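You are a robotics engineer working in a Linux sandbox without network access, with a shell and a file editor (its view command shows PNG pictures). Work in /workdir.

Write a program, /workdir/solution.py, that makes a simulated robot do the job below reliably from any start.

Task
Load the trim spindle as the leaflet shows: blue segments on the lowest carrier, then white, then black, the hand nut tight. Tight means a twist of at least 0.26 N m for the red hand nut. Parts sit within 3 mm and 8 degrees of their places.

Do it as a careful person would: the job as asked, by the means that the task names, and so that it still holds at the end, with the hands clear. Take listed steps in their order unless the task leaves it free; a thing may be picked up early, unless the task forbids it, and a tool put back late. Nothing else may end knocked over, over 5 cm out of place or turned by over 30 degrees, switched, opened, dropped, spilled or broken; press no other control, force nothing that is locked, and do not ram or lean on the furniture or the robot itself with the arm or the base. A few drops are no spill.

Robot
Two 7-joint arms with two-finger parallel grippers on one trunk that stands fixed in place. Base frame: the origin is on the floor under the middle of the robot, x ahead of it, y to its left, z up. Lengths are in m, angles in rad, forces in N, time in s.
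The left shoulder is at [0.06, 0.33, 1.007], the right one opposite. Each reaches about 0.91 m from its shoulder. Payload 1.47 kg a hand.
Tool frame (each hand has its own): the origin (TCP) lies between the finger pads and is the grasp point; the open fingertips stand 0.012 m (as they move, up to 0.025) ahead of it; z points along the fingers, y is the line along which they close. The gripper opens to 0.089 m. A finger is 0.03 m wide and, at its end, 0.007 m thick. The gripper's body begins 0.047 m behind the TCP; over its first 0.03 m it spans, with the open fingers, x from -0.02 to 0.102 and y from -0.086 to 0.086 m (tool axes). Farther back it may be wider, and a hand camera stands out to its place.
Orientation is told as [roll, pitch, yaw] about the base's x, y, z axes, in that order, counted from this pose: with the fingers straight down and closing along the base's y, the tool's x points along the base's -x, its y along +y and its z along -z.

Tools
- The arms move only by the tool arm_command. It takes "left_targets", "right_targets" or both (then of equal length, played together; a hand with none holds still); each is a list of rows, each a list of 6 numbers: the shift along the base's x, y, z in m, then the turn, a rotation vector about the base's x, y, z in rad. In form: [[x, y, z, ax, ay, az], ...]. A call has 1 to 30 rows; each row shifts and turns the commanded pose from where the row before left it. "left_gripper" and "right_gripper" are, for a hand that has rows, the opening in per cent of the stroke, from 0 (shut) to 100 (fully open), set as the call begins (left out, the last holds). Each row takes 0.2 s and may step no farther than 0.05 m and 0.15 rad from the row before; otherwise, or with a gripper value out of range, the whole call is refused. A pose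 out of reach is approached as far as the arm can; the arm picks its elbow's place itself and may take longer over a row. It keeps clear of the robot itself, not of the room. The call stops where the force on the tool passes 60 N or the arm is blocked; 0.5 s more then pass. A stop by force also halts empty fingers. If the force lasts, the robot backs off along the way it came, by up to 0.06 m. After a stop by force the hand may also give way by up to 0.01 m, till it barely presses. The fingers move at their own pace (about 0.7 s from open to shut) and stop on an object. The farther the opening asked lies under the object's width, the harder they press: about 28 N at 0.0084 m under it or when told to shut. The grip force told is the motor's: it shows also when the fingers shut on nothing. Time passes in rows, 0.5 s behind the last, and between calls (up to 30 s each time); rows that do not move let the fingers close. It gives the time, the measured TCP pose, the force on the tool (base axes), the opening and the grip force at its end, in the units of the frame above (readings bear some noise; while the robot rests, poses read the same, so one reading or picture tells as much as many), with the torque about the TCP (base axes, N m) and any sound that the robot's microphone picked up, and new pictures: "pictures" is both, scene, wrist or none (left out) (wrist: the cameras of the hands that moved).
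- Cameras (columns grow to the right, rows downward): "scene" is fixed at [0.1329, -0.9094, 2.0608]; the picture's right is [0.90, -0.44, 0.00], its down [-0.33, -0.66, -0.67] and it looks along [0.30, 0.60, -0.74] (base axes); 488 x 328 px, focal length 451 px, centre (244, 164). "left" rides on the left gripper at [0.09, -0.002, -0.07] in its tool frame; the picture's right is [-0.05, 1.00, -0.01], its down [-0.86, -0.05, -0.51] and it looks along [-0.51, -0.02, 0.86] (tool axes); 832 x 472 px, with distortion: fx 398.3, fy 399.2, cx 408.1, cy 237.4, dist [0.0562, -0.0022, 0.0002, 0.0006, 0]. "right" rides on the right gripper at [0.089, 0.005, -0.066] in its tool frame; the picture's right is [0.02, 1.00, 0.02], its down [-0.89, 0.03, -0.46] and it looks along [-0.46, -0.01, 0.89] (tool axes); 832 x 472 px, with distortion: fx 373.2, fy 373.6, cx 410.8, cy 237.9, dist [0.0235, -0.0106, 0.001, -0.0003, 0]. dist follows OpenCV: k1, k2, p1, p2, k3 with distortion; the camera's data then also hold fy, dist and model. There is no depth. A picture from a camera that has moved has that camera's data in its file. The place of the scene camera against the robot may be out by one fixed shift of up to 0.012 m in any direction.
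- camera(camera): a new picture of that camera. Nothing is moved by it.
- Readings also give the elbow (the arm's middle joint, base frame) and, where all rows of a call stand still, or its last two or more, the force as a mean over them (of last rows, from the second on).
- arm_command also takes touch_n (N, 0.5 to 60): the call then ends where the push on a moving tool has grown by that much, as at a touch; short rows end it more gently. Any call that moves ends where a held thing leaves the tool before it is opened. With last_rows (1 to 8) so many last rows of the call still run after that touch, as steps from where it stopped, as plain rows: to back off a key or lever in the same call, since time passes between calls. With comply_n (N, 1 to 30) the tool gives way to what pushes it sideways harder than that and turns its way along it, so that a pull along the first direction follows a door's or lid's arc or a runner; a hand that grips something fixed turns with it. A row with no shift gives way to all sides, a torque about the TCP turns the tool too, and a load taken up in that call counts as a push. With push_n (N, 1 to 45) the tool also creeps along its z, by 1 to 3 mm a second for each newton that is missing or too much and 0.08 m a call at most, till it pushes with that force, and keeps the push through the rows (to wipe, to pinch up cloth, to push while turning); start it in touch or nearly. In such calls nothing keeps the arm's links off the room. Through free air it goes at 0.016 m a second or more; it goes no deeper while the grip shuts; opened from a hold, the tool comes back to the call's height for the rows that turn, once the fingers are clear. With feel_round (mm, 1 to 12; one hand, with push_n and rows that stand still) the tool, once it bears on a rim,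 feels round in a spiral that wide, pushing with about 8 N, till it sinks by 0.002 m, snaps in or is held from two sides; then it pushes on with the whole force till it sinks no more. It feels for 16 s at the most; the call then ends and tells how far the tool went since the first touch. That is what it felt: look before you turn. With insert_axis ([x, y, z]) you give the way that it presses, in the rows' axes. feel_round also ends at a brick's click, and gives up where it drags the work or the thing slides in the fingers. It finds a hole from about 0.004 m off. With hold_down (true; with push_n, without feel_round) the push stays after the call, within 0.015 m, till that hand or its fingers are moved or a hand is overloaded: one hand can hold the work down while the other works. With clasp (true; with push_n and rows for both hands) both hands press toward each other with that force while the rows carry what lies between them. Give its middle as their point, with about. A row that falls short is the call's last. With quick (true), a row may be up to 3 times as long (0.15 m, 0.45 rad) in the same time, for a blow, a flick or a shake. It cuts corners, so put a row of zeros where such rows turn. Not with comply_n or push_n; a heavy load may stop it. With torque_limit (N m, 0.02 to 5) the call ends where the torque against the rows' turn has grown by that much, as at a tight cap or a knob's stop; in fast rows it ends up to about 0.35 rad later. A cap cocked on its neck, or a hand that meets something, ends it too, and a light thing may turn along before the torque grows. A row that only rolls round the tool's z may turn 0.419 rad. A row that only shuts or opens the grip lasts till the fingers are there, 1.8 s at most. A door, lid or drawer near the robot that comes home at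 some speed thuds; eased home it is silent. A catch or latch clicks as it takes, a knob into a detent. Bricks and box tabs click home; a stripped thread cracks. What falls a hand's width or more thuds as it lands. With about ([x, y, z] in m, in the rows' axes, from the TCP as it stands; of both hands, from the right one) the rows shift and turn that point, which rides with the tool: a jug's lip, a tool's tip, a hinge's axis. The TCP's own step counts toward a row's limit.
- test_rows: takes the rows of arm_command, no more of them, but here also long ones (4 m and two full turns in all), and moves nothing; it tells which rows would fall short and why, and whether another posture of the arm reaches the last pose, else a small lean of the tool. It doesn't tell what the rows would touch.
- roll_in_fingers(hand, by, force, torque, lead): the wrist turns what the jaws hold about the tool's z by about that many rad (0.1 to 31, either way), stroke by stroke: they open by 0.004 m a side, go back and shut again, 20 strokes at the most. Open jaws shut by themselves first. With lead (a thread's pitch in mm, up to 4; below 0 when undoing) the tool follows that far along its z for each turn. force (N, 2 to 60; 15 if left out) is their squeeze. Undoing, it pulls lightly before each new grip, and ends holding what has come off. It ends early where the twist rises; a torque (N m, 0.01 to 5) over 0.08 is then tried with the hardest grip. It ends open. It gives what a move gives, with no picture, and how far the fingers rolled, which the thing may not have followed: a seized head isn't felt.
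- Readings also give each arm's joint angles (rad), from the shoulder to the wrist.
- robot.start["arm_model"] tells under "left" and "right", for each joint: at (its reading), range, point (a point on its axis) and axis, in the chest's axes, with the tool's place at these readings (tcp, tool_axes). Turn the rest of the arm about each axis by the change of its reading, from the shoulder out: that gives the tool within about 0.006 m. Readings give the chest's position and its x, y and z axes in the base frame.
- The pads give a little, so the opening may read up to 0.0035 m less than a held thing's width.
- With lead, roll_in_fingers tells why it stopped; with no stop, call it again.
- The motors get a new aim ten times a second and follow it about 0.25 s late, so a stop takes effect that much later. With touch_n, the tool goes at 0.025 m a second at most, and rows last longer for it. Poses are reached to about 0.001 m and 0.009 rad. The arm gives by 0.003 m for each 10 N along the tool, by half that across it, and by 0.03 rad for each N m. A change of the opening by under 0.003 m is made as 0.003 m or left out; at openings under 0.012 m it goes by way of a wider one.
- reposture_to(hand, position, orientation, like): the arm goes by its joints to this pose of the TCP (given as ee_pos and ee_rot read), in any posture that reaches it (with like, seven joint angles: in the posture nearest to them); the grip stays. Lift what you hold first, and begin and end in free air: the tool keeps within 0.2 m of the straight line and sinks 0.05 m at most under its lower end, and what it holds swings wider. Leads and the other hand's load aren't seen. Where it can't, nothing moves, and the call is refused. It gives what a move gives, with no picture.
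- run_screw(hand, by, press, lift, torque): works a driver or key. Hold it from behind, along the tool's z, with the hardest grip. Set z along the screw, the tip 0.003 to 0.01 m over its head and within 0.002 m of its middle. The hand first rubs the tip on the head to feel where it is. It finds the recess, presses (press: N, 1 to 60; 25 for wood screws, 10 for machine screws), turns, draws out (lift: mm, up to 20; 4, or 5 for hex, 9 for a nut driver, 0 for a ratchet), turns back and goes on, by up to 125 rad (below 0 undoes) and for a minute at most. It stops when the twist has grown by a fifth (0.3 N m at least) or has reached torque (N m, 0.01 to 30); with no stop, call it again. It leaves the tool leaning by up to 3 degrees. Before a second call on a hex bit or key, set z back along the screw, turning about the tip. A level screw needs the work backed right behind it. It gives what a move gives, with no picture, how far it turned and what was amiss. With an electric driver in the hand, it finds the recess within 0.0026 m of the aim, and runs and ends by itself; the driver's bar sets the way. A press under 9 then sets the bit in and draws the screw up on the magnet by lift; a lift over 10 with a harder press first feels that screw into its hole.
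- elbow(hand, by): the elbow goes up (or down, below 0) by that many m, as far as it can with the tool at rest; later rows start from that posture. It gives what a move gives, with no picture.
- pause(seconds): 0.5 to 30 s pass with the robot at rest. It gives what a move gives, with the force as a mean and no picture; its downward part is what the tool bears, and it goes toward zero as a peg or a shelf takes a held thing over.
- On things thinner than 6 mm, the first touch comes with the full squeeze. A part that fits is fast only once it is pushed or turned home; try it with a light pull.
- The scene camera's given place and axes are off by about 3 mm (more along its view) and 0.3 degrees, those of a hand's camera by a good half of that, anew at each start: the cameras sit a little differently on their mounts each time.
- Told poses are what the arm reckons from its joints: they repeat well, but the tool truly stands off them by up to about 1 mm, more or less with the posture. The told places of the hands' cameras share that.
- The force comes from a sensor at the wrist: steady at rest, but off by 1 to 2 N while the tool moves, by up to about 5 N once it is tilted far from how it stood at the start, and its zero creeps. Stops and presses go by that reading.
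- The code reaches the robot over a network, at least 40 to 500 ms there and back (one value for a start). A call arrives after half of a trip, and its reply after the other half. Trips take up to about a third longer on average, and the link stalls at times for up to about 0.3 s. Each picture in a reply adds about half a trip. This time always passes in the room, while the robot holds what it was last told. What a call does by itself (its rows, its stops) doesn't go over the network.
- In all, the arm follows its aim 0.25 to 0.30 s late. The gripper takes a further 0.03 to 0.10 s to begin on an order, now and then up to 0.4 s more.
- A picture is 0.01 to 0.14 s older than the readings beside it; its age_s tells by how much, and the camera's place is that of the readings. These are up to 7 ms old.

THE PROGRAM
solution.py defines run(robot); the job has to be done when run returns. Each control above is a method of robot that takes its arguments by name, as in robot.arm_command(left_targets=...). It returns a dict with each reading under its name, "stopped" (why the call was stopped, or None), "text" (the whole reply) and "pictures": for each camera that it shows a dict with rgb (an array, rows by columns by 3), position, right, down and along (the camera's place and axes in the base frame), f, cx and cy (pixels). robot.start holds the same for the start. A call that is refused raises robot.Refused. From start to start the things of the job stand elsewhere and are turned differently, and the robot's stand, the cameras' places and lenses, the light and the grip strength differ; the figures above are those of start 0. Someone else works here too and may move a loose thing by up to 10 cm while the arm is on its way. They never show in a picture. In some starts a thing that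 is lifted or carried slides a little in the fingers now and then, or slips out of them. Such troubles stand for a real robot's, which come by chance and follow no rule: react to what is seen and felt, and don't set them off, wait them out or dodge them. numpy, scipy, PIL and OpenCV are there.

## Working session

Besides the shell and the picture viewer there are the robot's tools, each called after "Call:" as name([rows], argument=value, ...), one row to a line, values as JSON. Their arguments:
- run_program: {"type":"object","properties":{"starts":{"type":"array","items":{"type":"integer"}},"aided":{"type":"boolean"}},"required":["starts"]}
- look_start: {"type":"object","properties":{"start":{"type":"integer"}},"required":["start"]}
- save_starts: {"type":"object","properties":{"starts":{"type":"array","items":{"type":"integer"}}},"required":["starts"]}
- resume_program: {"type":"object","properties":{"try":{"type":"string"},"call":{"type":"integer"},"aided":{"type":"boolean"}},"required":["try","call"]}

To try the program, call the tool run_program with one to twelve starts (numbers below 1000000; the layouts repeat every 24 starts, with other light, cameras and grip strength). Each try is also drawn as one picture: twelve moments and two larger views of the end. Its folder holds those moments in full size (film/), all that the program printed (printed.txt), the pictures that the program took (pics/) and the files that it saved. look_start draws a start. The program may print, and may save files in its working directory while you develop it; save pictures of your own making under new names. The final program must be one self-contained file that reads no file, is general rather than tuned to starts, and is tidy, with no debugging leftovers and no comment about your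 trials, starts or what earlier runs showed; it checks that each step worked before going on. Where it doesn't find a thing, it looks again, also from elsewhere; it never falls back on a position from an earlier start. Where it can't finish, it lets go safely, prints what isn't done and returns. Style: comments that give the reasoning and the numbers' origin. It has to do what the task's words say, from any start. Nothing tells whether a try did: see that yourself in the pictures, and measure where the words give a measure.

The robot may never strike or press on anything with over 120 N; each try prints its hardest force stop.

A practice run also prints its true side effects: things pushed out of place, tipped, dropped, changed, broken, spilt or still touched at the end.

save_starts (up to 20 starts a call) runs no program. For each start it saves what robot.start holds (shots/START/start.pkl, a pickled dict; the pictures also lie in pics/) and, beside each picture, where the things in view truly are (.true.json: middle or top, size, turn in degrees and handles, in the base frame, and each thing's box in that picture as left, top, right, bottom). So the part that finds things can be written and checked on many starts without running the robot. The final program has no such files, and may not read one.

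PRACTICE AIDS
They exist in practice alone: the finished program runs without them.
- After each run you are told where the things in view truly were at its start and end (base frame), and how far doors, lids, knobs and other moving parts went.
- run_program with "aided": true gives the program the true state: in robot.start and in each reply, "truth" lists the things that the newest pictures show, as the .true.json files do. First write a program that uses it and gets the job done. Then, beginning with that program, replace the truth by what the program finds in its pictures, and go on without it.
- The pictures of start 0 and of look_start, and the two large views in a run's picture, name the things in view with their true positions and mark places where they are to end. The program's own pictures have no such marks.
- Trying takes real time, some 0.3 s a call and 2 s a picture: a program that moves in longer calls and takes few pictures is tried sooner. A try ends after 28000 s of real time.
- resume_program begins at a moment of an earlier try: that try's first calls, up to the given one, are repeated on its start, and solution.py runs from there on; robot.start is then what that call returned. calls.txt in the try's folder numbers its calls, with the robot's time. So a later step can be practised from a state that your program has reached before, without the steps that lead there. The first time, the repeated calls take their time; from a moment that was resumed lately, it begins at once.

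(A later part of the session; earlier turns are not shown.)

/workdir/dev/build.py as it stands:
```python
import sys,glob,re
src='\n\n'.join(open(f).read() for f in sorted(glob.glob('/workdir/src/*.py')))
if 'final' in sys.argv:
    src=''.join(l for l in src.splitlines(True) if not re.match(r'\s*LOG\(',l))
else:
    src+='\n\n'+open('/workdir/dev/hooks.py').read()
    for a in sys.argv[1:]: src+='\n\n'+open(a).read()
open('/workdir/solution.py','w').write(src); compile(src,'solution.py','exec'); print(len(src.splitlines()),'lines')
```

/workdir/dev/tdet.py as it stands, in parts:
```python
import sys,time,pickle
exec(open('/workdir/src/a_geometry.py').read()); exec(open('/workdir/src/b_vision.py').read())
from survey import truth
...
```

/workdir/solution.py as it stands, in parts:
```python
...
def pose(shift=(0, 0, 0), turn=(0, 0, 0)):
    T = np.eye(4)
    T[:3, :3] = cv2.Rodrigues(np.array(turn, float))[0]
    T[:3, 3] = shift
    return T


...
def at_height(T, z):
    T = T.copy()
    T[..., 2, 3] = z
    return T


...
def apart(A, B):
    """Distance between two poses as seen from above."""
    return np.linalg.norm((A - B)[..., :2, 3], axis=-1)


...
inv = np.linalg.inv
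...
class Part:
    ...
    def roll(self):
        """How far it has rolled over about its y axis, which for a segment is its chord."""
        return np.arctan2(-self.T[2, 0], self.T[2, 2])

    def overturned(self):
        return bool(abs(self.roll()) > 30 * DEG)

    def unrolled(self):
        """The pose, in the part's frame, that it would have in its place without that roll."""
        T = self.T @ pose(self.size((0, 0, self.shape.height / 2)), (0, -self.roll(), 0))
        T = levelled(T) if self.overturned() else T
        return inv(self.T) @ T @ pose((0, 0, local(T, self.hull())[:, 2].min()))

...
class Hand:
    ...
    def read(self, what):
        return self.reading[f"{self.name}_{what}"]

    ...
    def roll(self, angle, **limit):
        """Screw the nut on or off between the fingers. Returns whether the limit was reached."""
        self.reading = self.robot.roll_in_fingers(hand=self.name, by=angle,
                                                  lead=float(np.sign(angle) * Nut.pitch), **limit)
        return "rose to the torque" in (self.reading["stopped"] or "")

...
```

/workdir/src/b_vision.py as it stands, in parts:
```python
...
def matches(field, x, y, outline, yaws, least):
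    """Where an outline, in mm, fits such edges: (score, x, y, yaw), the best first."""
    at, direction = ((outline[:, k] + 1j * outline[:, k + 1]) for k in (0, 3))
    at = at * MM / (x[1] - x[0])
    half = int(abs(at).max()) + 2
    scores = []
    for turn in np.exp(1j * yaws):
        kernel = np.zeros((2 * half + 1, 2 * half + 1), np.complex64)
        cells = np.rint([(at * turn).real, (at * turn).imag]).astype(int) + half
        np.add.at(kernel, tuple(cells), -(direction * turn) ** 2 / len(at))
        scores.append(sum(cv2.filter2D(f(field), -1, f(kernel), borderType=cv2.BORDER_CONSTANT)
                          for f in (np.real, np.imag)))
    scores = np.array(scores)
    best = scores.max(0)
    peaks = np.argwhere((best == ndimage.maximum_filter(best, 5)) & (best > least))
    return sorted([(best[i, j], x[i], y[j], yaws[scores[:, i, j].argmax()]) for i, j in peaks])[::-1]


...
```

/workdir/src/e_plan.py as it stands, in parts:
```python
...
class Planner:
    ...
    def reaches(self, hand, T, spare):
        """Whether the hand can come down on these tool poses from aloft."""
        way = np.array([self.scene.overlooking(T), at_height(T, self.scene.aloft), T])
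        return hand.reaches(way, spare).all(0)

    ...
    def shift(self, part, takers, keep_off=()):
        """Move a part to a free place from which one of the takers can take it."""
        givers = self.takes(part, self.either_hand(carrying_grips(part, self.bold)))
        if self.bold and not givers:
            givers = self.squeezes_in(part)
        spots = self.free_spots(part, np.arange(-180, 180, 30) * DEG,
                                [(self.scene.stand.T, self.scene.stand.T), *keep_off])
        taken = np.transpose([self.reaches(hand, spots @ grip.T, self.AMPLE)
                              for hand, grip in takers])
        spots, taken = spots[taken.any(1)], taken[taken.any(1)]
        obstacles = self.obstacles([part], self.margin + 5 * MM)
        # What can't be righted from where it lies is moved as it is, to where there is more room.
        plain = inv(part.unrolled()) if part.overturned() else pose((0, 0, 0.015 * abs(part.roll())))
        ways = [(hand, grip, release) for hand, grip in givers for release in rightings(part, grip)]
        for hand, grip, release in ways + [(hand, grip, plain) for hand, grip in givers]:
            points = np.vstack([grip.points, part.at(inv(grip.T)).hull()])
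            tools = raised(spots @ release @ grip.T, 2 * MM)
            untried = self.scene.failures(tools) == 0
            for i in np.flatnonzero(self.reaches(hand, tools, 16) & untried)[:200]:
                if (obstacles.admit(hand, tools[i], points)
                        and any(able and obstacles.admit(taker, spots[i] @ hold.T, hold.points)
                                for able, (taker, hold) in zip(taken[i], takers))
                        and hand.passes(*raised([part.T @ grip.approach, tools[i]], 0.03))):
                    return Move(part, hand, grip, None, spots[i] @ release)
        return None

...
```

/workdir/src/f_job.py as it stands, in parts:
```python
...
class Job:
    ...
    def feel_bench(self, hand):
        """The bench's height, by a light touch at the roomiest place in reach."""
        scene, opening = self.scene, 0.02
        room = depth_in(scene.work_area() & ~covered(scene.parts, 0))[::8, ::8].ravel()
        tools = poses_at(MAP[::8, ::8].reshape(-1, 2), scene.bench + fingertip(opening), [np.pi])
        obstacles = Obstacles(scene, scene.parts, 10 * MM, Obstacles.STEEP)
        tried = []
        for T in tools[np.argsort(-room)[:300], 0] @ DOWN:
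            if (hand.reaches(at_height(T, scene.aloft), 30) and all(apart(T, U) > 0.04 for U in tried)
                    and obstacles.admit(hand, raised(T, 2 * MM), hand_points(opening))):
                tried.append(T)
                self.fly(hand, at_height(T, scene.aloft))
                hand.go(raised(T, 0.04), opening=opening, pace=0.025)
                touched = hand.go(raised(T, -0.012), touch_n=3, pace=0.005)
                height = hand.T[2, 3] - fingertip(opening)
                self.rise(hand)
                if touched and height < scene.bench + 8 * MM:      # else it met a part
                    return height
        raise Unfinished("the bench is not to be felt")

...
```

```bash
cd /workdir && python - <<'E'
import re
def sub(f,a,b):
    s=open(f).read(); assert s.count(a)==1,(f,a); open(f,'w').write(s.replace(a,b))
sub('src/b_vision.py',"""    return sorted([(best[i, j], x[i], y[j], yaws[scores[:, i, j].argmax()]) for i, j in peaks])[::-1]
""","""    found = [(best[i, j], x[i], y[j], yaws[scores[:, i, j].argmax()]) for i, j in peaks]
    return sorted(found)[::-1]
""")
sub('src/e_plan.py',"""        plain = inv(part.unrolled()) if part.overturned() else pose((0, 0, 0.015 * abs(part.roll())))
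""","""        plain = (inv(part.unrolled()) if part.overturned()
                 else pose((0, 0, 0.015 * abs(part.roll()))))
""")
sub('src/f_job.py',"""            if (hand.reaches(at_height(T, scene.aloft), 30) and all(apart(T, U) > 0.04 for U in tried)
""","""            if (hand.reaches(at_height(T, scene.aloft), 30)
                    and all(apart(T, U) > 0.04 for U in tried)
""")
E
python dev/build.py final && awk 'length>100' solution.py | wc -l && sed -n 1,420p solution.py
```

```text
2210 lines
1
"""Load the trim spindle in the leaflet's order: carrier, four blue segments, carrier,
four white, carrier, four black, then the hand nut, tight.

Everything is found with the hand cameras, by fitting the parts' edges to the pictures.
A part is looked at again just before it is gripped, and once more in the fingers
together with its place. Touch and a picture tell whether it went home. What lies where
no hand can take it straight to its place is first set down somewhere handier.

Poses are 4 x 4 matrices in the base frame, lengths are in m and angles in rad.
"""
import copy
from collections import Counter, namedtuple
from contextlib import contextmanager, suppress
from functools import lru_cache
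from itertools import product

import cv2
import numpy as np
from scipy import ndimage, optimize
from scipy.spatial.transform import Rotation

MM = 1e-3
DEG = np.pi / 180
QUARTER = np.pi / 2
HANDS = ("left", "right")
TIERS = ("blue", "white", "black")      # from the lowest carrier up


# ------------------------------------------------------------------------------- poses

def pose(shift=(0, 0, 0), turn=(0, 0, 0)):
    T = np.eye(4)
    T[:3, :3] = cv2.Rodrigues(np.array(turn, float))[0]
    T[:3, 3] = shift
    return T


def yawed(angle):
    return pose(turn=(0, 0, angle))


def raised(T, height):
    return pose((0, 0, height)) @ T


def at_height(T, z):
    T = T.copy()
    T[..., 2, 3] = z
    return T


def apply(T, points):
    return np.asarray(points) @ T[:3, :3].T + T[:3, 3]


def local(T, points):
    return (np.asarray(points) - T[:3, 3]) @ T[:3, :3]


def turn_of(T):
    return Rotation.from_matrix(T[:3, :3]).as_rotvec()


def yaw_of(T):
    """The turn about the vertical that is left when any lean is taken out."""
    return np.arctan2(T[1, 0] - T[0, 1], T[0, 0] + T[1, 1])


def levelled(T):
    return pose(T[:3, 3], (0, 0, yaw_of(T)))


def tilt_of(T):
    return np.arccos(np.clip(T[2, 2], -1, 1))


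def apart(A, B):
    """Distance between two poses as seen from above."""
    return np.linalg.norm((A - B)[..., :2, 3], axis=-1)


def wrap(angle, period=2 * np.pi):
    return (angle + period / 2) % period - period / 2


def unit(v):
    return v / np.maximum(np.linalg.norm(v, axis=-1, keepdims=True), 1e-12)


inv = np.linalg.inv


# ------------------------------------------------------------------- the parts' shapes
# Sizes are in mm, measured in close pictures, for a set whose stand is 120 mm across.
# The whole set comes some per cent larger or smaller; that scale is found at run time.
# An edge is a row of samples, each with its place and its direction.

def polar(r, angle, z):
    return r * np.cos(angle), r * np.sin(angle), z


def arc(r, z, count, half=np.pi):
    a = half * ((np.arange(count) + 0.5) * 2 / count - 1)
    return np.c_[r * np.cos(a), r * np.sin(a), 0 * a + z, -np.sin(a), np.cos(a), 0 * a]


def line(p, q, count=5):
    p, q = np.array(p, float), np.array(q, float)
    along = np.linspace(0.15, 0.85, count)[:, None]     # corners blur, so they are left out
    return np.c_[p + (q - p) * along, np.tile(unit(q - p), (count, 1))]


def square(half, z):
    corners = [polar(half * 2 ** 0.5, (k + 0.5) * QUARTER, z) for k in range(5)]
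    return np.vstack([line(p, q) for p, q in zip(corners, corners[1:])])


# A segment is a band 10.9 wide round a radius of 52.1. Its end faces stand at 31 degrees
# to its middle and 2.65 off its centre, which lies 47.9 behind the outer corners.
BAND_RADIUS, BAND_HALF, END_ANGLE, END_OFFSET, BAND_CENTRE = 52.1, 5.45, 31 * DEG, 2.65, -47.9


def on_band(angle, z, outward=0.0):
    return np.add(polar(BAND_RADIUS + outward, angle, z), (BAND_CENTRE, 0, 0))


def band_corners(grown):
    """The inner and outer corner: angle, and distance from the band's middle line."""
    return [(END_ANGLE + np.arcsin((END_OFFSET + grown) / (BAND_RADIUS + out)), out)
            for out in (-BAND_HALF - grown, BAND_HALF + grown)]


def band(grown, z):
    corners = band_corners(grown)
    sides = np.vstack([arc(BAND_RADIUS + out, z, 16, 0.95 * a) for a, out in corners])
    sides[:, 0] += BAND_CENTRE
    ends = [line(*[on_band(s * a, z, out) for a, out in corners]) for s in (1, -1)]
    return np.vstack([sides, *ends])


def outside_band(x, y):
    r, angle = np.hypot(x - BAND_CENTRE, y), np.arctan2(abs(y), x - BAND_CENTRE)
    return np.maximum(abs(r - BAND_RADIUS) - BAND_HALF, r * np.sin(angle - END_ANGLE) - END_OFFSET)


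def fourfold(edges):
    return np.vstack([apply(yawed(k * QUARTER), edges.reshape(-1, 3)).reshape(-1, 6)
                      for k in range(4)])


class Segment:
    """Origin: on the underside, midway between the outer corners; x points outward."""
    name = "segment"
    radius, height, grip_width = 33.0, 12.9, 63.0
    outline_z, period = 11.25, 2 * np.pi    # both its flat sides have a chamfer
    rolls = (0, 50, -50, 90, -90)           # degrees about y at which it comes to rest
    rounds = []
    edges = np.vstack([band(-0.95, 0), band(0, 1.65), band(0, 11.25), band(-0.95, 12.9)]
                      + [line(on_band(s * a, 0, out), on_band(s * a, 12.9, out))
                         for a, out in band_corners(0) for s in (1, -1)])
    skin = np.array([on_band(a * DEG, 12.9) for a in range(-28, 29, 4)])
    core = skin * (1, 1, 0.5)
    chamfer = band(-0.6, 12.35)[:, :3]
    # Two rings close round it, so that from any side one of them isn't hidden by it.
    halo = np.array([band(5, z)[:, :3] for z in (0, 12)])

    @staticmethod
    def inside(x, y, z):
        chamfer = np.interp(z, (0, 1.65, 11.25, 12.9), (0.95, 0, 0, 0.95))
        return (z > 0) & (z < 12.9) & (outside_band(x, y) < -chamfer)


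class Carrier:
    """A plate with four pockets, each a segment's band grown by its play, and a round hub
    with a square bore."""
    name = "carrier"
    radius, height, grip_width = 61.9, 32.0, 30.0
    outline_z, period = 6.1, QUARTER
    pocket, play = (44.45, 0, 3.1), 1.2     # where the origin of a seated segment lies
    rolls = (0,)
    rounds = [(14.75, 6.1, 31.2)]
    edges = np.vstack([arc(61.9, 0, 72), arc(61.9, 6.1, 96), arc(14.6, 6.1, 24),
                       arc(14.95, 31.2, 32), square(6.4, 31.2),
                       fourfold(np.vstack([band(play, 3), band(play, 0)]) + (*pocket, 0, 0, 0))])
    skin = arc(34, 6.1, 24)[:, :3]
    core = skin * (1, 1, 0.5)

    @staticmethod
    def inside(x, y, z):
        r, out, aside = np.hypot(x, y), np.maximum(abs(x), abs(y)), np.minimum(abs(x), abs(y))
        in_pocket = outside_band(out - Carrier.pocket[0], aside) < Carrier.play
        plate = (r < 61.9) & (z < np.where(in_pocket, 3.1, 6.1))
        return (z > 0) & (plate | (r < 14.55) & (z < 31.2)) & (out > 6.4)


class Stand:
    """A chamfered foot, a square post with a chamfered end, and an M8 stud."""
    name = "stand"
    radius, height, grip_width = 60.0, 126.0, 12.0
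    outline_z, period = 12.0, QUARTER
    foot, shoulder = 16.0, 110.0
    rounds = [(3.8, 110, 125)]
    edges = np.vstack([arc(60, 0, 64), arc(60, 12, 80), arc(56, 16, 48), square(6, 16),
                       square(6, 108), square(4.1, 110), arc(3, 126, 10)]
                      + [line((x, y, 8), (x, y, 120), 24) for x in (6, -6) for y in (6, -6)])
    skin = arc(42, 16, 24)[:, :3]

    @staticmethod
    def inside(x, y, z):
        r = np.hypot(x, y)
        foot = (z < 16) & (r < np.interp(z, (12, 16), (60, 56)))
        post = (z < 110) & (np.maximum(abs(x), abs(y)) < np.interp(z, (108, 110), (6, 4.1)))
        stud = (z < 126) & (r < np.interp(z, (125, 126), (3.75, 3)))
        return (z > 0) & (foot | post | stud)


class Nut:
    """A faceted knob, taken as round, on a narrower collar."""
    name = "nut"
    radius, height, grip_width = 18.4, 20.0, 37.0
    outline_z, period = 20.0, None
    pitch = 1.25                        # M8
    rolls = (0, 55, 90, 180)            # on its collar, aslant, on its rim, on its head
    rounds = [(18.4, 9, 20)]
    edges = np.vstack([arc(18.4, 20, 56), arc(18.4, 9, 42), arc(4.15, 20, 20),
                       arc(12.05, 0, 28), arc(4.15, 0, 20)])
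    skin = arc(11, 20, 12)[:, :3]
    core = skin * (1, 1, 0.5)

    @staticmethod
    def inside(x, y, z):
        r = np.hypot(x, y)
        return (z > 0) & (z < 20) & (r > 4.15) & (r < np.where(z > 9, 18.35, 12))


class Fingertips:
    """The outline that the fully open fingers show their camera, in the tool frame."""
    radius, height, middle = 55.0, 12.0, (0, 0, 11)
    rounds = []
    edges = np.vstack([edge for s in (1, -1) for edge in (
        line((-14, s * 44.4, 11.27), (14, s * 44.4, 11.27), 12),
        line((15, s * 46.2, 11.07), (15, s * 52, 11.07), 6),
        line((15, s * 51.96, -2), (15, s * 51.96, 12), 8),
        line((-14.58, s * 44.4, -18), (-14.58, s * 44.4, 10), 10))])

    @staticmethod
    def inside(x, y, z):
        return np.zeros(x.shape, bool)


def name_of(kind):
    shape, colour = kind
    return f"{colour} segment" if shape is Segment else shape.name


class Part:
    def __init__(self, shape, T, scale, colour=None):
        self.shape, self.T, self.scale, self.colour = shape, T, scale, colour
        self.seen_from = np.inf         # the distance of the closest look at it
        self.support = 1.0              # how well the best picture has borne it out
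        self.astray = False             # it has fallen, and not upright onto the bench

    @property
    def kind(self):
        return self.shape, self.colour

    def __str__(self):
        return name_of(self.kind)

    def at(self, T):
        return Part(self.shape, T, self.scale, self.colour)

    def size(self, nominal_mm):
        return np.multiply(nominal_mm, self.scale * MM)

    def points(self, nominal_mm):
        return apply(self.T, self.size(nominal_mm))

    def middle(self):
        return self.points((0, 0, self.shape.outline_z))

    def hull(self):
        """Points all over the part, for checking clearances."""
        return self.points(np.vstack([self.shape.edges[:, :3], self.shape.skin]))

    def bottom(self):
        return self.hull()[:, 2].min()

    def roll(self):
        """How far it has rolled over about its y axis, which for a segment is its chord."""
        return np.arctan2(-self.T[2, 0], self.T[2, 2])

    def overturned(self):
        return bool(abs(self.roll()) > 30 * DEG)

    def unrolled(self):
        """The pose, in the part's frame, that it would have in its place without that roll."""
        T = self.T @ pose(self.size((0, 0, self.shape.height / 2)), (0, -self.roll(), 0))
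        T = levelled(T) if self.overturned() else T
        return inv(self.T) @ T @ pose((0, 0, local(T, self.hull())[:, 2].min()))

    def surround(self):
        """A ring of points on the bench, outside the part's own shadow."""
        return self.points(arc(self.shape.radius + 16, 0, 48)[:, :3])

    def contains(self, points):
        p = local(self.T, points) / self.size(1)
        near = ((abs(p[..., 0]) < self.shape.radius) & (abs(p[..., 1]) < self.shape.radius)
                & (p[..., 2] < self.shape.height))
        near[near] = self.shape.inside(*p[near].T)
        return near


# -------------------------------------------------------------------- the hand's shape

STROKE = 0.0888
DOWN = pose(turn=(0, np.pi, 0))         # the tool's axes at roll = pitch = yaw = 0


def fingertip(opening):
    """How far the tips stand ahead of the TCP. They swing on links of 55 mm, which gives
    the 12 mm (open) and 25 mm (at the most) that the robot's data name."""
    return np.sqrt(0.055 ** 2 - (opening / 2 - 0.0091) ** 2) - 0.030


def hand_boxes(opening):
    """The hand as boxes (low corner, high corner) in the tool frame, from the robot's data
    and from pictures that one hand took of the other. The first six move with the jaws."""
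    half, tip = opening / 2 / MM, fingertip(opening) / MM
    jaw = [((-15, half, tip - 15), (15, half + 7.5, tip)),                  # fingertip
           ((-16, half, tip - 45), (16, half + 13, tip - 15)),              # finger
           ((-16, half - 3, tip - 100), (16, half + 50, tip - 42))]         # links
    mirrored = [((a[0], -b[1], a[2]), (b[0], -a[1], b[2])) for a, b in jaw]
    fixed = [((-23, -52, -78), (33, 52, -47)),                              # palm
             ((-38, -52, -160), (42, 52, -78)),                             # body
             ((-52, -18, -118), (-28, 18, -75)),                            # box on its back
             ((33, -10, -125), (70, 10, -80)),                              # camera's arm
             ((65, -24, -100), (110, 24, -54)),                             # camera
             ((-55, -55, -290), (55, 55, -160))]                            # wrist
    return np.array(jaw + mirrored + fixed) * MM


@lru_cache
def hand_points(opening):
    """Points all over those boxes, so close that not even the stud could pass between."""
    points = []
    for low, high in hand_boxes(opening):
        ticks = [np.linspace(a, b, 2 + int((b - a) / 0.011)) for a, b in zip(low, high)]
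        grid = np.stack(np.meshgrid(*ticks), axis=-1).reshape(-1, 3)
        points.append(grid[((grid == low) | (grid == high)).any(1)])
    return np.vstack(points)


def gap_to_boxes(points, boxes):
    """Each point's distance from the nearest box, along the axes; below 0 inside one."""
    gap = np.full(points.shape[:-1], np.inf)
    for low, high in boxes:
        off = np.maximum(low - points, points - high)
        gap = np.minimum(gap, np.maximum(np.maximum(off[..., 0], off[..., 1]), off[..., 2]))
    return gap


# --------------------------------------------------------- fitting a part to a picture

class View:
    """A hand camera's picture, with the poses of the camera, the tool and what it holds."""

    def __init__(self, picture, camera, tool, opening, held):
        self.camera, self.tool, self.opening = camera, tool, opening
        self.held = [held.at(tool @ held.T)] if held else []
        self.focal = np.array([picture["f"], picture.get("fy", picture["f"])])
        self.centre = np.array([picture["cx"], picture["cy"]])
        self.dist = picture.get("dist", np.zeros(5))
        self.rgb = cv2.GaussianBlur(np.asarray(picture["rgb"], np.float32), (0, 0), 0.6)
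        # An edge counts by half when it is three times as steep as the picture's grain,
        # and as steep as a soft shadow's.
        self.grain = np.median(np.linalg.norm(np.diff(self.rgb[::4], axis=1), axis=2))
        self.faint = max(5.0, 3 * self.grain)

    def keener(self):
        """The same picture, for finding a part where it is expected. Then even the faint
        edges count that it shows in the hand's shadow."""
        view = copy.copy(self)
        view.faint = max(2.5, 3 * self.grain)
        return view

    def moved(self, change):
        view = copy.copy(self)
        view.camera, view.tool, view.held = change @ self.camera, change @ self.tool, []
        return view

    def from_tool(self):
        """The same picture, for fitting what rides with the tool, in the tool frame."""
        return self.moved(inv(self.tool))

    def project(self, points):
        c = local(self.camera, points)
        x, y = (np.clip(c[..., k] / np.maximum(c[..., 2], MM), -1.5, 1.5) for k in (0, 1))
        k1, k2, p1, p2, k3 = self.dist
        rr = x * x + y * y
        gain = 1 + rr * (k1 + rr * (k2 + rr * k3))
        return self.centre + self.focal * np.stack(
            [x * gain + 2 * p1 * x * y + p2 * (rr + 2 * x * x),
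             y * gain + 2 * p2 * x * y + p1 * (rr + 2 * y * y)], axis=-1)

    def frames(self, pixels):
        """Whether pixels lie in the picture, and not right at its border."""
        return ((pixels > 5) & (pixels < np.array(self.rgb.shape[1::-1]) - 6)).all(-1)

    def sees(self, points, parts=()):
        """Whether points are in the picture and hidden by neither fingers nor parts."""
        seen = self.frames(self.project(points))
        points, eye = points[seen], self.camera[:3, 3]
        rays, lengths = unit(eye - points), np.linalg.norm(eye - points, axis=1)
        depths = np.minimum(np.arange(0.06, 0.17, 0.004), lengths[:, None])
        in_hand = local(self.tool, eye - rays[:, None] * depths[..., None])
        hidden = (gap_to_boxes(in_hand, hand_boxes(self.opening)[:6]) < MM).any(1)
        for part in [*parts, *self.held]:       # follow each ray up from the part's underside
            entry = -local(part.T, points)[:, 2] / np.maximum(rays @ part.T[:3, 2], 0.01)
            steps = entry.clip(0)[:, None] + np.geomspace(3e-4, 0.14, 48)
```

Call:
run_program(starts=[72,73,74,75,76,77,78,79,80,81,82,83])

```text
start 72: the program ran to its end; ended at 1233 s after 450 calls; force stops 0; side effects: none; picture: runs/042_start72/film.png
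truly, at the start (base frame, m): spindle stand middle [0.673, 0.232, 0.798], turned -106.0 degrees; trim carrier middle [0.538, 0.325, 0.752], turned -87.0 degrees; blue trim segment middle [0.53, 0.211, 0.743], turned -163.0 degrees; blue trim segment middle [0.602, -0.177, 0.743], turned 149.0 degrees; blue trim segment middle [0.527, -0.047, 0.743], turned 59.0 degrees; blue trim segment middle [0.673, -0.027, 0.743], turned -98.0 degrees; trim carrier middle [0.689, 0.382, 0.752], turned -68.0 degrees; white trim segment middle [0.676, 0.074, 0.743], turned -120.0 degrees; white trim segment middle [0.768, 0.188, 0.743], turned 78.0 degrees; white trim segment middle [0.775, 0.067, 0.743], turned 102.0 degrees; white trim segment middle [0.749, -0.008, 0.743], turned -96.0 degrees; trim carrier middle [0.627, 0.506, 0.752], turned -72.0 degrees; black trim segment middle [0.623, 0.068, 0.743], turned 92.0 degrees; black trim segment middle [0.516, 0.074, 0.743], turned 108.0 degrees; black trim segment middle [0.831, -0.079, 0.743], turned -108.0 degrees; black trim segment middle [0.615, -0.057, 0.743], turned 94.0 degrees
truly, at the end (base frame, m): spindle stand middle [0.63, 0.225, 0.798], turned -131.0 degrees; trim carrier middle [0.63, 0.225, 0.768], turned -128.0 degrees; blue trim segment middle [0.603, 0.19, 0.762], turned 142.0 degrees; trim carrier middle [0.63, 0.225, 0.799], turned -131.0 degrees; white trim segment middle [0.601, 0.192, 0.794], turned 140.0 degrees; trim carrier middle [0.63, 0.225, 0.831], turned -131.0 degrees; black trim segment middle [0.662, 0.197, 0.825], turned -131.0 degrees; black trim segment middle [0.601, 0.192, 0.825], turned 139.0 degrees; black trim segment middle [0.597, 0.254, 0.825], turned 49.0 degrees; black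 trim segment middle [0.658, 0.258, 0.825], turned -42.0 degrees; red hand nut middle [0.63, 0.225, 0.856], turned -74.0 degrees; runner block middle [0.642, -0.257, 0.747], turned -77.0 degrees
Setback: the fingers have no proper hold of the blue segment.
The spindle is loaded and its nut is tight.

start 73: the program ran to its end; ended at 1339 s after 429 calls; force stops 0; side effects: none; picture: runs/042_start73/film.png
truly, at the start (base frame, m): spindle stand middle [0.682, 0.172, 0.81], turned -87.0 degrees; trim carrier middle [0.573, 0.345, 0.762], turned -85.0 degrees; blue trim segment middle [0.629, -0.183, 0.752], turned 87.0 degrees; blue trim segment middle [0.617, 0.021, 0.752], turned -90.0 degrees; blue trim segment middle [0.541, -0.151, 0.752], turned -78.0 degrees; blue trim segment middle [0.692, -0.181, 0.752], turned -60.0 degrees; trim carrier middle [0.729, 0.323, 0.762], turned -90.0 degrees; white trim segment middle [0.809, -0.107, 0.752], turned 118.0 degrees; white trim segment middle [0.787, 0.035, 0.752], turned 93.0 degrees; white trim segment middle [0.68, 0.059, 0.752], turned 103.0 degrees; white trim segment middle [0.651, -0.066, 0.752], turned -33.0 degrees; trim carrier middle [0.625, 0.53, 0.762], turned -120.0 degrees; black trim segment middle [0.711, -0.034, 0.752], turned 94.0 degrees; black trim segment middle [0.562, 0.039, 0.752], turned 114.0 degrees; black trim segment middle [0.746, 0.002, 0.752], turned 93.0 degrees; black trim segment middle [0.562, -0.062, 0.752], turned 98.0 degrees
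truly, at the end (base frame, m): spindle stand middle [0.632, 0.192, 0.81], turned -63.0 degrees; trim carrier middle [0.632, 0.192, 0.778], turned -65.0 degrees; blue trim segment middle [0.591, 0.172, 0.772], turned 115.0 degrees; blue trim segment middle [0.651, 0.151, 0.772], turned -155.0 degrees; trim carrier middle [0.632, 0.192, 0.811], turned -63.0 degrees; white trim segment middle [0.591, 0.172, 0.805], turned 117.0 degrees; white trim segment middle [0.653, 0.152, 0.805], turned -153.0 degrees; trim carrier middle [0.632, 0.192, 0.843], turned -153.0 degrees; black trim segment middle [0.611, 0.232, 0.838], turned 26.0 degrees; black trim segment middle [0.592, 0.172, 0.838], turned 116.0 degrees; black trim segment middle [0.672, 0.212, 0.838], turned -64.0 degrees; black trim segment middle [0.652, 0.151, 0.838], turned -154.0 degrees; red hand nut middle [0.632, 0.192, 0.87], turned 149.0 degrees; runner block middle [0.656, -0.285, 0.756], turned -52.0 degrees
Setback: the blue segment is not where it was.
The spindle is loaded and its nut is tight.

start 74: the program ran to its end; ended at 1282 s after 421 calls; force stops 0; side effects: none; picture: runs/042_start74/film.png
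truly, at the start (base frame, m): spindle stand middle [0.707, 0.227, 0.797], turned -47.0 degrees; trim carrier middle [0.546, 0.346, 0.748], turned -85.0 degrees; blue trim segment middle [0.545, -0.089, 0.739], turned 96.0 degrees; blue trim segment middle [0.581, 0.061, 0.739], turned -78.0 degrees; blue trim segment middle [0.705, -0.024, 0.739], turned -87.0 degrees; blue trim segment middle [0.717, 0.103, 0.739], turned -71.0 degrees; trim carrier middle [0.704, 0.378, 0.748], turned -70.0 degrees; white trim segment middle [0.531, 0.021, 0.739], turned -70.0 degrees; white trim segment middle [0.774, 0.053, 0.739], turned 124.0 degrees; white trim segment middle [0.679, 0.06, 0.739], turned -88.0 degrees; white trim segment middle [0.521, 0.107, 0.739], turned -95.0 degrees; trim carrier middle [0.634, 0.585, 0.748], turned -51.0 degrees; black trim segment middle [0.796, -0.064, 0.739], turned 125.0 degrees; black trim segment middle [0.678, -0.109, 0.739], turned -85.0 degrees; black trim segment middle [0.641, -0.044, 0.739], turned 88.0 degrees; black trim segment middle [0.616, 0.095, 0.739], turned -52.0 degrees
truly, at the end (base frame, m): spindle stand middle [0.632, 0.186, 0.797], turned -60.0 degrees; trim carrier middle [0.632, 0.186, 0.765], turned -64.0 degrees; blue trim segment middle [0.59, 0.165, 0.759], turned 117.0 degrees; blue trim segment middle [0.653, 0.145, 0.759], turned -154.0 degrees; trim carrier middle [0.632, 0.186, 0.798], turned -60.0 degrees; white trim segment middle [0.593, 0.163, 0.792], turned 120.0 degrees; white trim segment middle [0.656, 0.146, 0.792], turned -150.0 degrees; trim carrier middle [0.632, 0.186, 0.831], turned -60.0 degrees; black trim segment middle [0.655, 0.146, 0.825], turned -150.0 degrees; black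 trim segment middle [0.61, 0.226, 0.825], turned 30.0 degrees; black trim segment middle [0.592, 0.164, 0.825], turned 119.0 degrees; black trim segment middle [0.672, 0.208, 0.825], turned -60.0 degrees; red hand nut middle [0.632, 0.186, 0.858], turned 148.0 degrees; runner block middle [0.604, -0.292, 0.743], turned -94.0 degrees
Setback: the stand is not where it was.
The spindle is loaded and its nut is tight.

start 75: the program ran to its end; ended at 1299 s after 440 calls; force stops 0; side effects: none; picture: runs/042_start75/film.png
truly, at the start (base frame, m): spindle stand middle [0.733, 0.073, 0.795], turned -107.0 degrees; trim carrier middle [0.607, 0.204, 0.748], turned -100.0 degrees; blue trim segment middle [0.721, -0.312, 0.739], turned -84.0 degrees; blue trim segment middle [0.537, -0.296, 0.739], turned -78.0 degrees; blue trim segment middle [0.613, -0.301, 0.739], turned -53.0 degrees; blue trim segment middle [0.788, -0.314, 0.739], turned 117.0 degrees; trim carrier middle [0.766, 0.216, 0.748], turned -92.0 degrees; white trim segment middle [0.646, -0.048, 0.739], turned -97.0 degrees; white trim segment middle [0.558, -0.037, 0.739], turned 66.0 degrees; white trim segment middle [0.693, -0.163, 0.739], turned -62.0 degrees; white trim segment middle [0.589, -0.163, 0.739], turned 33.0 degrees; trim carrier middle [0.736, 0.373, 0.748], turned -102.0 degrees; black trim segment middle [0.531, -0.144, 0.739], turned -72.0 degrees; black trim segment middle [0.692, -0.098, 0.739], turned -67.0 degrees; black trim segment middle [0.769, -0.195, 0.739], turned -69.0 degrees; black trim segment middle [0.744, -0.091, 0.739], turned 58.0 degrees
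truly, at the end (base frame, m): spindle stand middle [0.581, 0.043, 0.795], turned -131.0 degrees; trim carrier middle [0.581, 0.043, 0.764], turned -131.0 degrees; blue trim segment middle [0.615, 0.015, 0.759], turned -131.0 degrees; blue trim segment middle [0.553, 0.01, 0.759], turned 139.0 degrees; trim carrier middle [0.581, 0.044, 0.828], turned -131.0 degrees; white trim segment middle [0.614, 0.014, 0.79], turned -132.0 degrees; white trim segment middle [0.552, 0.01, 0.79], turned 138.0 degrees; trim carrier middle [0.581, 0.043, 0.796], turned -131.0 degrees; black trim segment middle [0.614, 0.015, 0.822], turned -131.0 degrees; black trim segment middle [0.61, 0.077, 0.822], turned -41.0 degrees; black trim segment middle [0.553, 0.01, 0.822], turned 139.0 degrees; black trim segment middle [0.548, 0.072, 0.822], turned 49.0 degrees; red hand nut middle [0.581, 0.043, 0.854], turned -90.0 degrees; runner block middle [0.599, -0.372, 0.743], turned -142.0 degrees; end stop middle [0.629, -0.435, 0.744], turned -75.0 degrees
The spindle is loaded and its nut is tight.

start 76: the program ran to its end; ended at 1261 s after 443 calls; force stops 0; side effects: none; picture: runs/042_start76/film.png
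truly, at the start (base frame, m): spindle stand middle [0.665, -0.011, 0.798], turned -113.0 degrees; trim carrier middle [0.619, 0.128, 0.747], turned -103.0 degrees; blue trim segment middle [0.659, -0.225, 0.737], turned 94.0 degrees; blue trim segment middle [0.512, -0.36, 0.737], turned 67.0 degrees; blue trim segment middle [0.679, -0.138, 0.737], turned -68.0 degrees; blue trim segment middle [0.772, -0.121, 0.737], turned -89.0 degrees; trim carrier middle [0.761, 0.167, 0.747], turned -85.0 degrees; white trim segment middle [0.519, -0.236, 0.737], turned -97.0 degrees; white trim segment middle [0.621, -0.23, 0.737], turned -101.0 degrees; white trim segment middle [0.636, -0.378, 0.737], turned 76.0 degrees; white trim segment middle [0.552, -0.122, 0.737], turned -102.0 degrees; trim carrier middle [0.711, 0.32, 0.747], turned -101.0 degrees; black trim segment middle [0.598, -0.324, 0.737], turned 51.0 degrees; black trim segment middle [0.555, 0.006, 0.737], turned -132.0 degrees; black trim segment middle [0.744, -0.226, 0.737], turned -100.0 degrees; black trim segment middle [0.819, -0.302, 0.737], turned -50.0 degrees
truly, at the end (base frame, m): spindle stand middle [0.6, -0.013, 0.798], turned -135.0 degrees; trim carrier middle [0.601, -0.013, 0.765], turned -136.0 degrees; blue trim segment middle [0.567, -0.046, 0.759], turned 135.0 degrees; blue trim segment middle [0.635, -0.047, 0.759], turned -136.0 degrees; trim carrier middle [0.6, -0.013, 0.833], turned -45.0 degrees; white trim segment middle [0.635, -0.046, 0.793], turned -136.0 degrees; white trim segment middle [0.568, 0.022, 0.793], turned 45.0 degrees; white trim segment middle [0.567, -0.047, 0.793], turned 135.0 degrees; trim carrier middle [0.601, -0.013, 0.799], turned -136.0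 degrees; black trim segment middle [0.567, 0.021, 0.827], turned 44.0 degrees; black trim segment middle [0.567, -0.046, 0.827], turned 134.0 degrees; black trim segment middle [0.634, -0.046, 0.827], turned -135.0 degrees; black trim segment middle [0.635, 0.021, 0.827], turned -46.0 degrees; red hand nut middle [0.6, -0.013, 0.861], turned 175.0 degrees
The spindle is loaded and its nut is tight.

start 77: the program ran to its end; ended at 1444 s after 464 calls; force stops 0; side effects: none; picture: runs/042_start77/film.png
truly, at the start (base frame, m): spindle stand middle [0.685, -0.061, 0.797], turned -97.0 degrees; trim carrier middle [0.634, 0.115, 0.749], turned -84.0 degrees; blue trim segment middle [0.542, -0.229, 0.739], turned 77.0 degrees; blue trim segment middle [0.566, -0.388, 0.739], turned -92.0 degrees; blue trim segment middle [0.688, -0.175, 0.739], turned -98.0 degrees; blue trim segment middle [0.726, -0.18, 0.739], turned -87.0 degrees; trim carrier middle [0.782, 0.118, 0.749], turned -106.0 degrees; white trim segment middle [0.534, -0.071, 0.739], turned 66.0 degrees; white trim segment middle [0.58, -0.261, 0.739], turned -97.0 degrees; white trim segment middle [0.643, -0.271, 0.739], turned -104.0 degrees; white trim segment middle [0.745, -0.402, 0.739], turned -73.0 degrees; trim carrier middle [0.822, 0.283, 0.749], turned -118.0 degrees; black trim segment middle [0.491, -0.274, 0.739], turned -108.0 degrees; black trim segment middle [0.624, -0.376, 0.739], turned 84.0 degrees; black trim segment middle [0.558, -0.14, 0.739], turned 78.0 degrees; black trim segment middle [0.718, -0.294, 0.739], turned -121.0 degrees
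truly, at the end (base frame, m): spindle stand middle [0.61, -0.107, 0.797], turned -108.0 degrees; trim carrier middle [0.61, -0.107, 0.765], turned -109.0 degrees; blue trim segment middle [0.566, -0.092, 0.76], turned 71.0 degrees; blue trim segment middle [0.595, -0.151, 0.76], turned 161.0 degrees; trim carrier middle [0.61, -0.108, 0.798], turned -108.0 degrees; white trim segment middle [0.567, -0.094, 0.792], turned 73.0 degrees; white trim segment middle [0.596, -0.15, 0.792], turned 162.0 degrees; trim carrier middle [0.61, -0.107, 0.831], turned 165.0 degrees; black trim segment middle [0.598, -0.151, 0.825], turned 165.0 degrees; black trim segment middle [0.622, -0.064, 0.825], turned -15.0 degrees; black trim segment middle [0.566, -0.096, 0.825], turned 74.0 degrees; black trim segment middle [0.654, -0.119, 0.825], turned -104.0 degrees; red hand nut middle [0.61, -0.107, 0.857], turned -40.0 degrees; runner block middle [0.511, -0.448, 0.743], turned -115.0 degrees; end stop middle [0.606, -0.479, 0.743], turned -72.0 degrees
Setback: the black segment slipped out of the fingers.
The spindle is loaded and its nut is tight.

start 78: the program ran to its end; ended at 1286 s after 438 calls; force stops 0; side effects: none; picture: runs/042_start78/film.png
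truly, at the start (base frame, m): spindle stand middle [0.666, 0.053, 0.795], turned -100.0 degrees; trim carrier middle [0.608, 0.221, 0.747], turned -104.0 degrees; blue trim segment middle [0.743, -0.086, 0.737], turned 79.0 degrees; blue trim segment middle [0.541, 0.022, 0.737], turned -84.0 degrees; blue trim segment middle [0.65, -0.3, 0.737], turned 113.0 degrees; blue trim segment middle [0.528, -0.082, 0.737], turned -111.0 degrees; trim carrier middle [0.752, 0.207, 0.747], turned -108.0 degrees; white trim segment middle [0.698, -0.086, 0.737], turned -107.0 degrees; white trim segment middle [0.569, -0.161, 0.737], turned -78.0 degrees; white trim segment middle [0.642, -0.194, 0.737], turned 90.0 degrees; white trim segment middle [0.77, -0.189, 0.737], turned -86.0 degrees; trim carrier middle [0.73, 0.395, 0.747], turned -123.0 degrees; black trim segment middle [0.621, -0.082, 0.737], turned 64.0 degrees; black trim segment middle [0.582, -0.302, 0.737], turned -72.0 degrees; black trim segment middle [0.574, -0.085, 0.737], turned -121.0 degrees; black trim segment middle [0.738, -0.302, 0.737], turned -67.0 degrees
truly, at the end (base frame, m): spindle stand middle [0.588, 0.032, 0.795], turned -129.0 degrees; trim carrier middle [0.588, 0.032, 0.763], turned -131.0 degrees; blue trim segment middle [0.623, 0.001, 0.757], turned -131.0 degrees; trim carrier middle [0.588, 0.031, 0.828], turned -129.0 degrees; trim carrier middle [0.588, 0.032, 0.796], turned -129.0 degrees; black trim segment middle [0.553, 0.06, 0.823], turned 51.0 degrees; black trim segment middle [0.624, 0.002, 0.823], turned -129.0 degrees; black trim segment middle [0.56, -0.005, 0.823], turned 142.0 degrees; black trim segment middle [0.617, 0.067, 0.823], turned -38.0 degrees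; red hand nut middle [0.588, 0.032, 0.855], turned -59.0 degrees; runner block middle [0.537, -0.408, 0.742], turned -84.0 degrees; end stop middle [0.605, -0.409, 0.741], turned -130.0 degrees
Setback: the fingers have no proper hold of the white segment.
The spindle is loaded and its nut is tight.

start 79: the program ran to its end; ended at 1280 s after 406 calls; force stops 0; side effects: none; picture: runs/042_start79/film.png
truly, at the start (base frame, m): spindle stand middle [0.642, 0.295, 0.79], turned -75.0 degrees; trim carrier middle [0.479, 0.428, 0.746], turned -81.0 degrees; blue trim segment middle [0.664, 0.034, 0.737], turned -74.0 degrees; blue trim segment middle [0.718, -0.091, 0.737], turned -61.0 degrees; blue trim segment middle [0.666, 0.167, 0.737], turned -79.0 degrees; blue trim segment middle [0.787, 0.221, 0.737], turned -81.0 degrees; trim carrier middle [0.681, 0.433, 0.746], turned -82.0 degrees; white trim segment middle [0.612, 0.009, 0.737], turned -74.0 degrees; white trim segment middle [0.713, 0.032, 0.737], turned 106.0 degrees; white trim segment middle [0.741, -0.044, 0.737], turned 96.0 degrees; white trim segment middle [0.722, 0.166, 0.737], turned -77.0 degrees; trim carrier middle [0.616, 0.604, 0.746], turned -89.0 degrees; black trim segment middle [0.571, 0.078, 0.737], turned 133.0 degrees; black trim segment middle [0.623, 0.141, 0.737], turned -76.0 degrees; black trim segment middle [0.778, 0.051, 0.737], turned -50.0 degrees; black trim segment middle [0.564, 0.006, 0.737], turned 118.0 degrees
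truly, at the end (base frame, m): spindle stand middle [0.641, 0.291, 0.79], turned -48.0 degrees; trim carrier middle [0.641, 0.291, 0.791], turned -138.0 degrees; blue trim segment middle [0.609, 0.262, 0.756], turned 131.0 degrees; trim carrier middle [0.641, 0.29, 0.761], turned -138.0 degrees; white trim segment middle [0.61, 0.262, 0.786], turned 133.0 degrees; trim carrier middle [0.641, 0.29, 0.821], turned -137.0 degrees; black trim segment middle [0.61, 0.262, 0.816], turned 132.0 degrees; black trim segment middle [0.671, 0.318, 0.816], turned -47.0 degrees; black trim segment middle [0.612, 0.321, 0.816], turned 43.0 degrees; black trim segment middle [0.669, 0.259, 0.816], turned -137.0 degrees; red hand nut middle [0.641, 0.291, 0.846], turned 87.0 degrees
Setback: the fingers have no proper hold of the blue segment.
The spindle is loaded and its nut is tight.

start 80: the program ran to its end; ended at 1437 s after 463 calls; force stops 0; side effects: none; picture: runs/042_start80/film.png
truly, at the start (base frame, m): spindle stand middle [0.728, 0.13, 0.808], turned -74.0 degrees; trim carrier middle [0.592, 0.279, 0.758], turned -81.0 degrees; blue trim segment middle [0.705, -0.211, 0.748], turned 80.0 degrees; blue trim segment middle [0.538, 0.117, 0.748], turned -146.0 degrees; blue trim segment middle [0.677, 0.022, 0.748], turned -63.0 degrees; blue trim segment middle [0.77, 0.009, 0.748], turned -89.0 degrees; trim carrier middle [0.726, 0.35, 0.758], turned -75.0 degrees; white trim segment middle [0.601, -0.201, 0.748], turned -100.0 degrees; white trim segment middle [0.558, -0.082, 0.748], turned -100.0 degrees; white trim segment middle [0.653, -0.238, 0.748], turned -69.0 degrees; white trim segment middle [0.786, -0.09, 0.748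], turned -91.0 degrees; trim carrier middle [0.642, 0.506, 0.758], turned -80.0 degrees; black trim segment middle [0.607, 0.01, 0.748], turned 68.0 degrees; black trim segment middle [0.708, -0.06, 0.748], turned -89.0 degrees; black trim segment middle [0.624, 0.134, 0.748], turned 61.0 degrees; black trim segment middle [0.801, -0.187, 0.748], turned -126.0 degrees
truly, at the end (base frame, m): spindle stand middle [0.621, 0.141, 0.808], turned -63.0 degrees; trim carrier middle [0.622, 0.141, 0.775], turned -64.0 degrees; blue trim segment middle [0.579, 0.121, 0.769], turned 115.0 degrees; trim carrier middle [0.622, 0.141, 0.809], turned -153.0 degrees; white trim segment middle [0.579, 0.119, 0.803], turned 117.0 degrees; trim carrier middle [0.621, 0.142, 0.843], turned -153.0 degrees; black trim segment middle [0.643, 0.099, 0.837], turned -153.0 degrees; black trim segment middle [0.664, 0.163, 0.837], turned -63.0 degrees; black trim segment middle [0.599, 0.184, 0.837], turned 27.0 degrees; black trim segment middle [0.58, 0.12, 0.837], turned 117.0 degrees; red hand nut middle [0.621, 0.141, 0.871], turned -51.0 degrees; runner block middle [0.585, -0.306, 0.751], turned -116.0 degrees
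The spindle is loaded and its nut is tight.

start 81: the program ran to its end; ended at 1365 s after 454 calls; force stops 0; side effects: none; picture: runs/042_start81/film.png
truly, at the start (base frame, m): spindle stand middle [0.683, 0.178, 0.813], turned -56.0 degrees; trim carrier middle [0.537, 0.339, 0.766], turned -95.0 degrees; blue trim segment middle [0.623, -0.172, 0.756], turned 114.0 degrees; blue trim segment middle [0.706, -0.053, 0.756], turned -67.0 degrees; blue trim segment middle [0.783, -0.026, 0.756], turned 75.0 degrees; blue trim segment middle [0.729, 0.071, 0.756], turned -87.0 degrees; trim carrier middle [0.711, 0.342, 0.766], turned -86.0 degrees; white trim segment middle [0.519, 0.13, 0.756], turned 87.0 degrees; white trim segment middle [0.693, 0.046, 0.756], turned -73.0 degrees; white trim segment middle [0.578, 0.085, 0.756], turned -79.0 degrees; white trim segment middle [0.744, -0.11, 0.756], turned -94.0 degrees; trim carrier middle [0.734, 0.543, 0.766], turned -105.0 degrees; black trim segment middle [0.548, -0.058, 0.756], turned -61.0 degrees; black trim segment middle [0.599, -0.024, 0.756], turned -93.0 degrees; black trim segment middle [0.651, -0.045, 0.756], turned 113.0 degrees; black trim segment middle [0.836, -0.122, 0.756], turned -103.0 degrees
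truly, at the end (base frame, m): spindle stand middle [0.635, 0.194, 0.813], turned -57.0 degrees; trim carrier middle [0.634, 0.194, 0.782], turned -147.0 degrees; blue trim segment middle [0.597, 0.169, 0.776], turned 123.0 degrees; blue trim segment middle [0.659, 0.156, 0.776], turned -148.0 degrees; trim carrier middle [0.635, 0.194, 0.814], turned -57.0 degrees; white trim segment middle [0.597, 0.169, 0.809], turned 123.0 degrees; white trim segment middle [0.66, 0.157, 0.809], turned -147.0 degrees; trim carrier middle [0.635, 0.194, 0.847], turned -147.0 degrees; black trim segment middle [0.673, 0.218, 0.841], turned -58.0 degrees; black trim segment middle [0.659, 0.157, 0.841], turned -147.0 degrees; black trim segment middle [0.597, 0.17, 0.841], turned 122.0 degrees; black trim segment middle [0.611, 0.232, 0.841], turned 32.0 degrees; red hand nut middle [0.635, 0.194, 0.873], turned 155.0 degrees; runner block middle [0.608, -0.261, 0.761], turned -124.0 degrees; end stop middle [0.685, -0.304, 0.76], turned -74.0 degrees
Setback: the fingers have no proper hold of the nut.
Setback: the carrier slipped out of the fingers.
The spindle is loaded and its nut is tight.

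start 82: the program ran to its end; ended at 1267 s after 436 calls; force stops 0; side effects: none; picture: runs/042_start82/film.png
truly, at the start (base frame, m): spindle stand middle [0.714, 0.076, 0.804], turned -120.0 degrees; trim carrier middle [0.576, 0.248, 0.755], turned -101.0 degrees; blue trim segment middle [0.658, -0.12, 0.745], turned 103.0 degrees; blue trim segment middle [0.5, -0.137, 0.745], turned 89.0 degrees; blue trim segment middle [0.529, -0.284, 0.745], turned 105.0 degrees; blue trim segment middle [0.528, 0.036, 0.745], turned -82.0 degrees; trim carrier middle [0.739, 0.243, 0.755], turned -85.0 degrees; white trim segment middle [0.608, -0.064, 0.745], turned 71.0 degrees; white trim segment middle [0.597, -0.168, 0.745], turned -72.0 degrees; white trim segment middle [0.778, -0.061, 0.745], turned 95.0 degrees; white trim segment middle [0.742, -0.146, 0.745], turned -137.0 degrees; trim carrier middle [0.702, 0.432, 0.755], turned -130.0 degrees; black trim segment middle [0.708, -0.04, 0.745], turned 94.0 degrees; black trim segment middle [0.595, -0.254, 0.745], turned -85.0 degrees; black trim segment middle [0.684, -0.246, 0.745], turned -71.0 degrees; black trim segment middle [0.811, -0.196, 0.745], turned -74.0 degrees
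truly, at the end (base frame, m): spindle stand middle [0.593, 0.106, 0.804], turned -147.0 degrees; trim carrier middle [0.594, 0.106, 0.771], turned -146.0 degrees; trim carrier middle [0.593, 0.106, 0.805], turned -147.0 degrees; trim carrier middle [0.593, 0.106, 0.839], turned -147.0 degrees; black trim segment middle [0.555, 0.08, 0.833], turned 123.0 degrees; black trim segment middle [0.619, 0.067, 0.833], turned -147.0 degrees; black trim segment middle [0.568, 0.145, 0.833], turned 33.0 degrees; black trim segment middle [0.632, 0.131, 0.833], turned -56.0 degrees; red hand nut middle [0.593, 0.106, 0.866], turned -141.0 degrees; runner block middle [0.594, -0.365, 0.748], turned -51.0 degrees; end stop middle [0.663, -0.399, 0.749], turned -125.0 degrees; cavity insert middle [0.649, -0.466, 0.748], turned -5.0 degrees
The spindle is loaded and its nut is tight.

start 83: the program ran to its end; ended at 1360 s after 426 calls; force stops 0; side effects: none; picture: runs/042_start83/film.png
truly, at the start (base frame, m): spindle stand middle [0.719, 0.183, 0.803], turned -82.0 degrees; trim carrier middle [0.544, 0.257, 0.755], turned -97.0 degrees; blue trim segment middle [0.725, -0.033, 0.745], turned 61.0 degrees; blue trim segment middle [0.802, -0.093, 0.745], turned -125.0 degrees; blue trim segment middle [0.699, -0.184, 0.745], turned 132.0 degrees; blue trim segment middle [0.684, -0.092, 0.745], turned 129.0 degrees; trim carrier middle [0.704, 0.364, 0.755], turned -75.0 degrees; white trim segment middle [0.586, -0.067, 0.745], turned -86.0 degrees; white trim segment middle [0.742, 0.041, 0.745], turned -117.0 degrees; white trim segment middle [0.642, -0.207, 0.745], turned -58.0 degrees; white trim segment middle [0.532, 0.0,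 0.745], turned 127.0 degrees; trim carrier middle [0.602, 0.497, 0.755], turned -59.0 degrees; black trim segment middle [0.545, -0.131, 0.745], turned -93.0 degrees; black trim segment middle [0.607, 0.053, 0.745], turned -90.0 degrees; black trim segment middle [0.663, 0.033, 0.745], turned 90.0 degrees; black trim segment middle [0.616, 0.135, 0.745], turned 117.0 degrees
truly, at the end (base frame, m): spindle stand middle [0.644, 0.233, 0.803], turned -60.0 degrees; trim carrier middle [0.644, 0.233, 0.771], turned -149.0 degrees; blue trim segment middle [0.667, 0.194, 0.766], turned -150.0 degrees; blue trim segment middle [0.606, 0.21, 0.766], turned 121.0 degrees; trim carrier middle [0.644, 0.233, 0.804], turned -60.0 degrees; white trim segment middle [0.666, 0.194, 0.798], turned -151.0 degrees; white trim segment middle [0.606, 0.211, 0.798], turned 120.0 degrees; trim carrier middle [0.644, 0.233, 0.836], turned -60.0 degrees; black trim segment middle [0.667, 0.194, 0.831], turned -150.0 degrees; black trim segment middle [0.684, 0.255, 0.831], turned -60.0 degrees; black trim segment middle [0.606, 0.21, 0.831], turned 120.0 degrees; black trim segment middle [0.623, 0.272, 0.831], turned 30.0 degrees; red hand nut middle [0.644, 0.233, 0.863], turned 177.0 degrees
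The spindle is loaded and its nut is tight.
```

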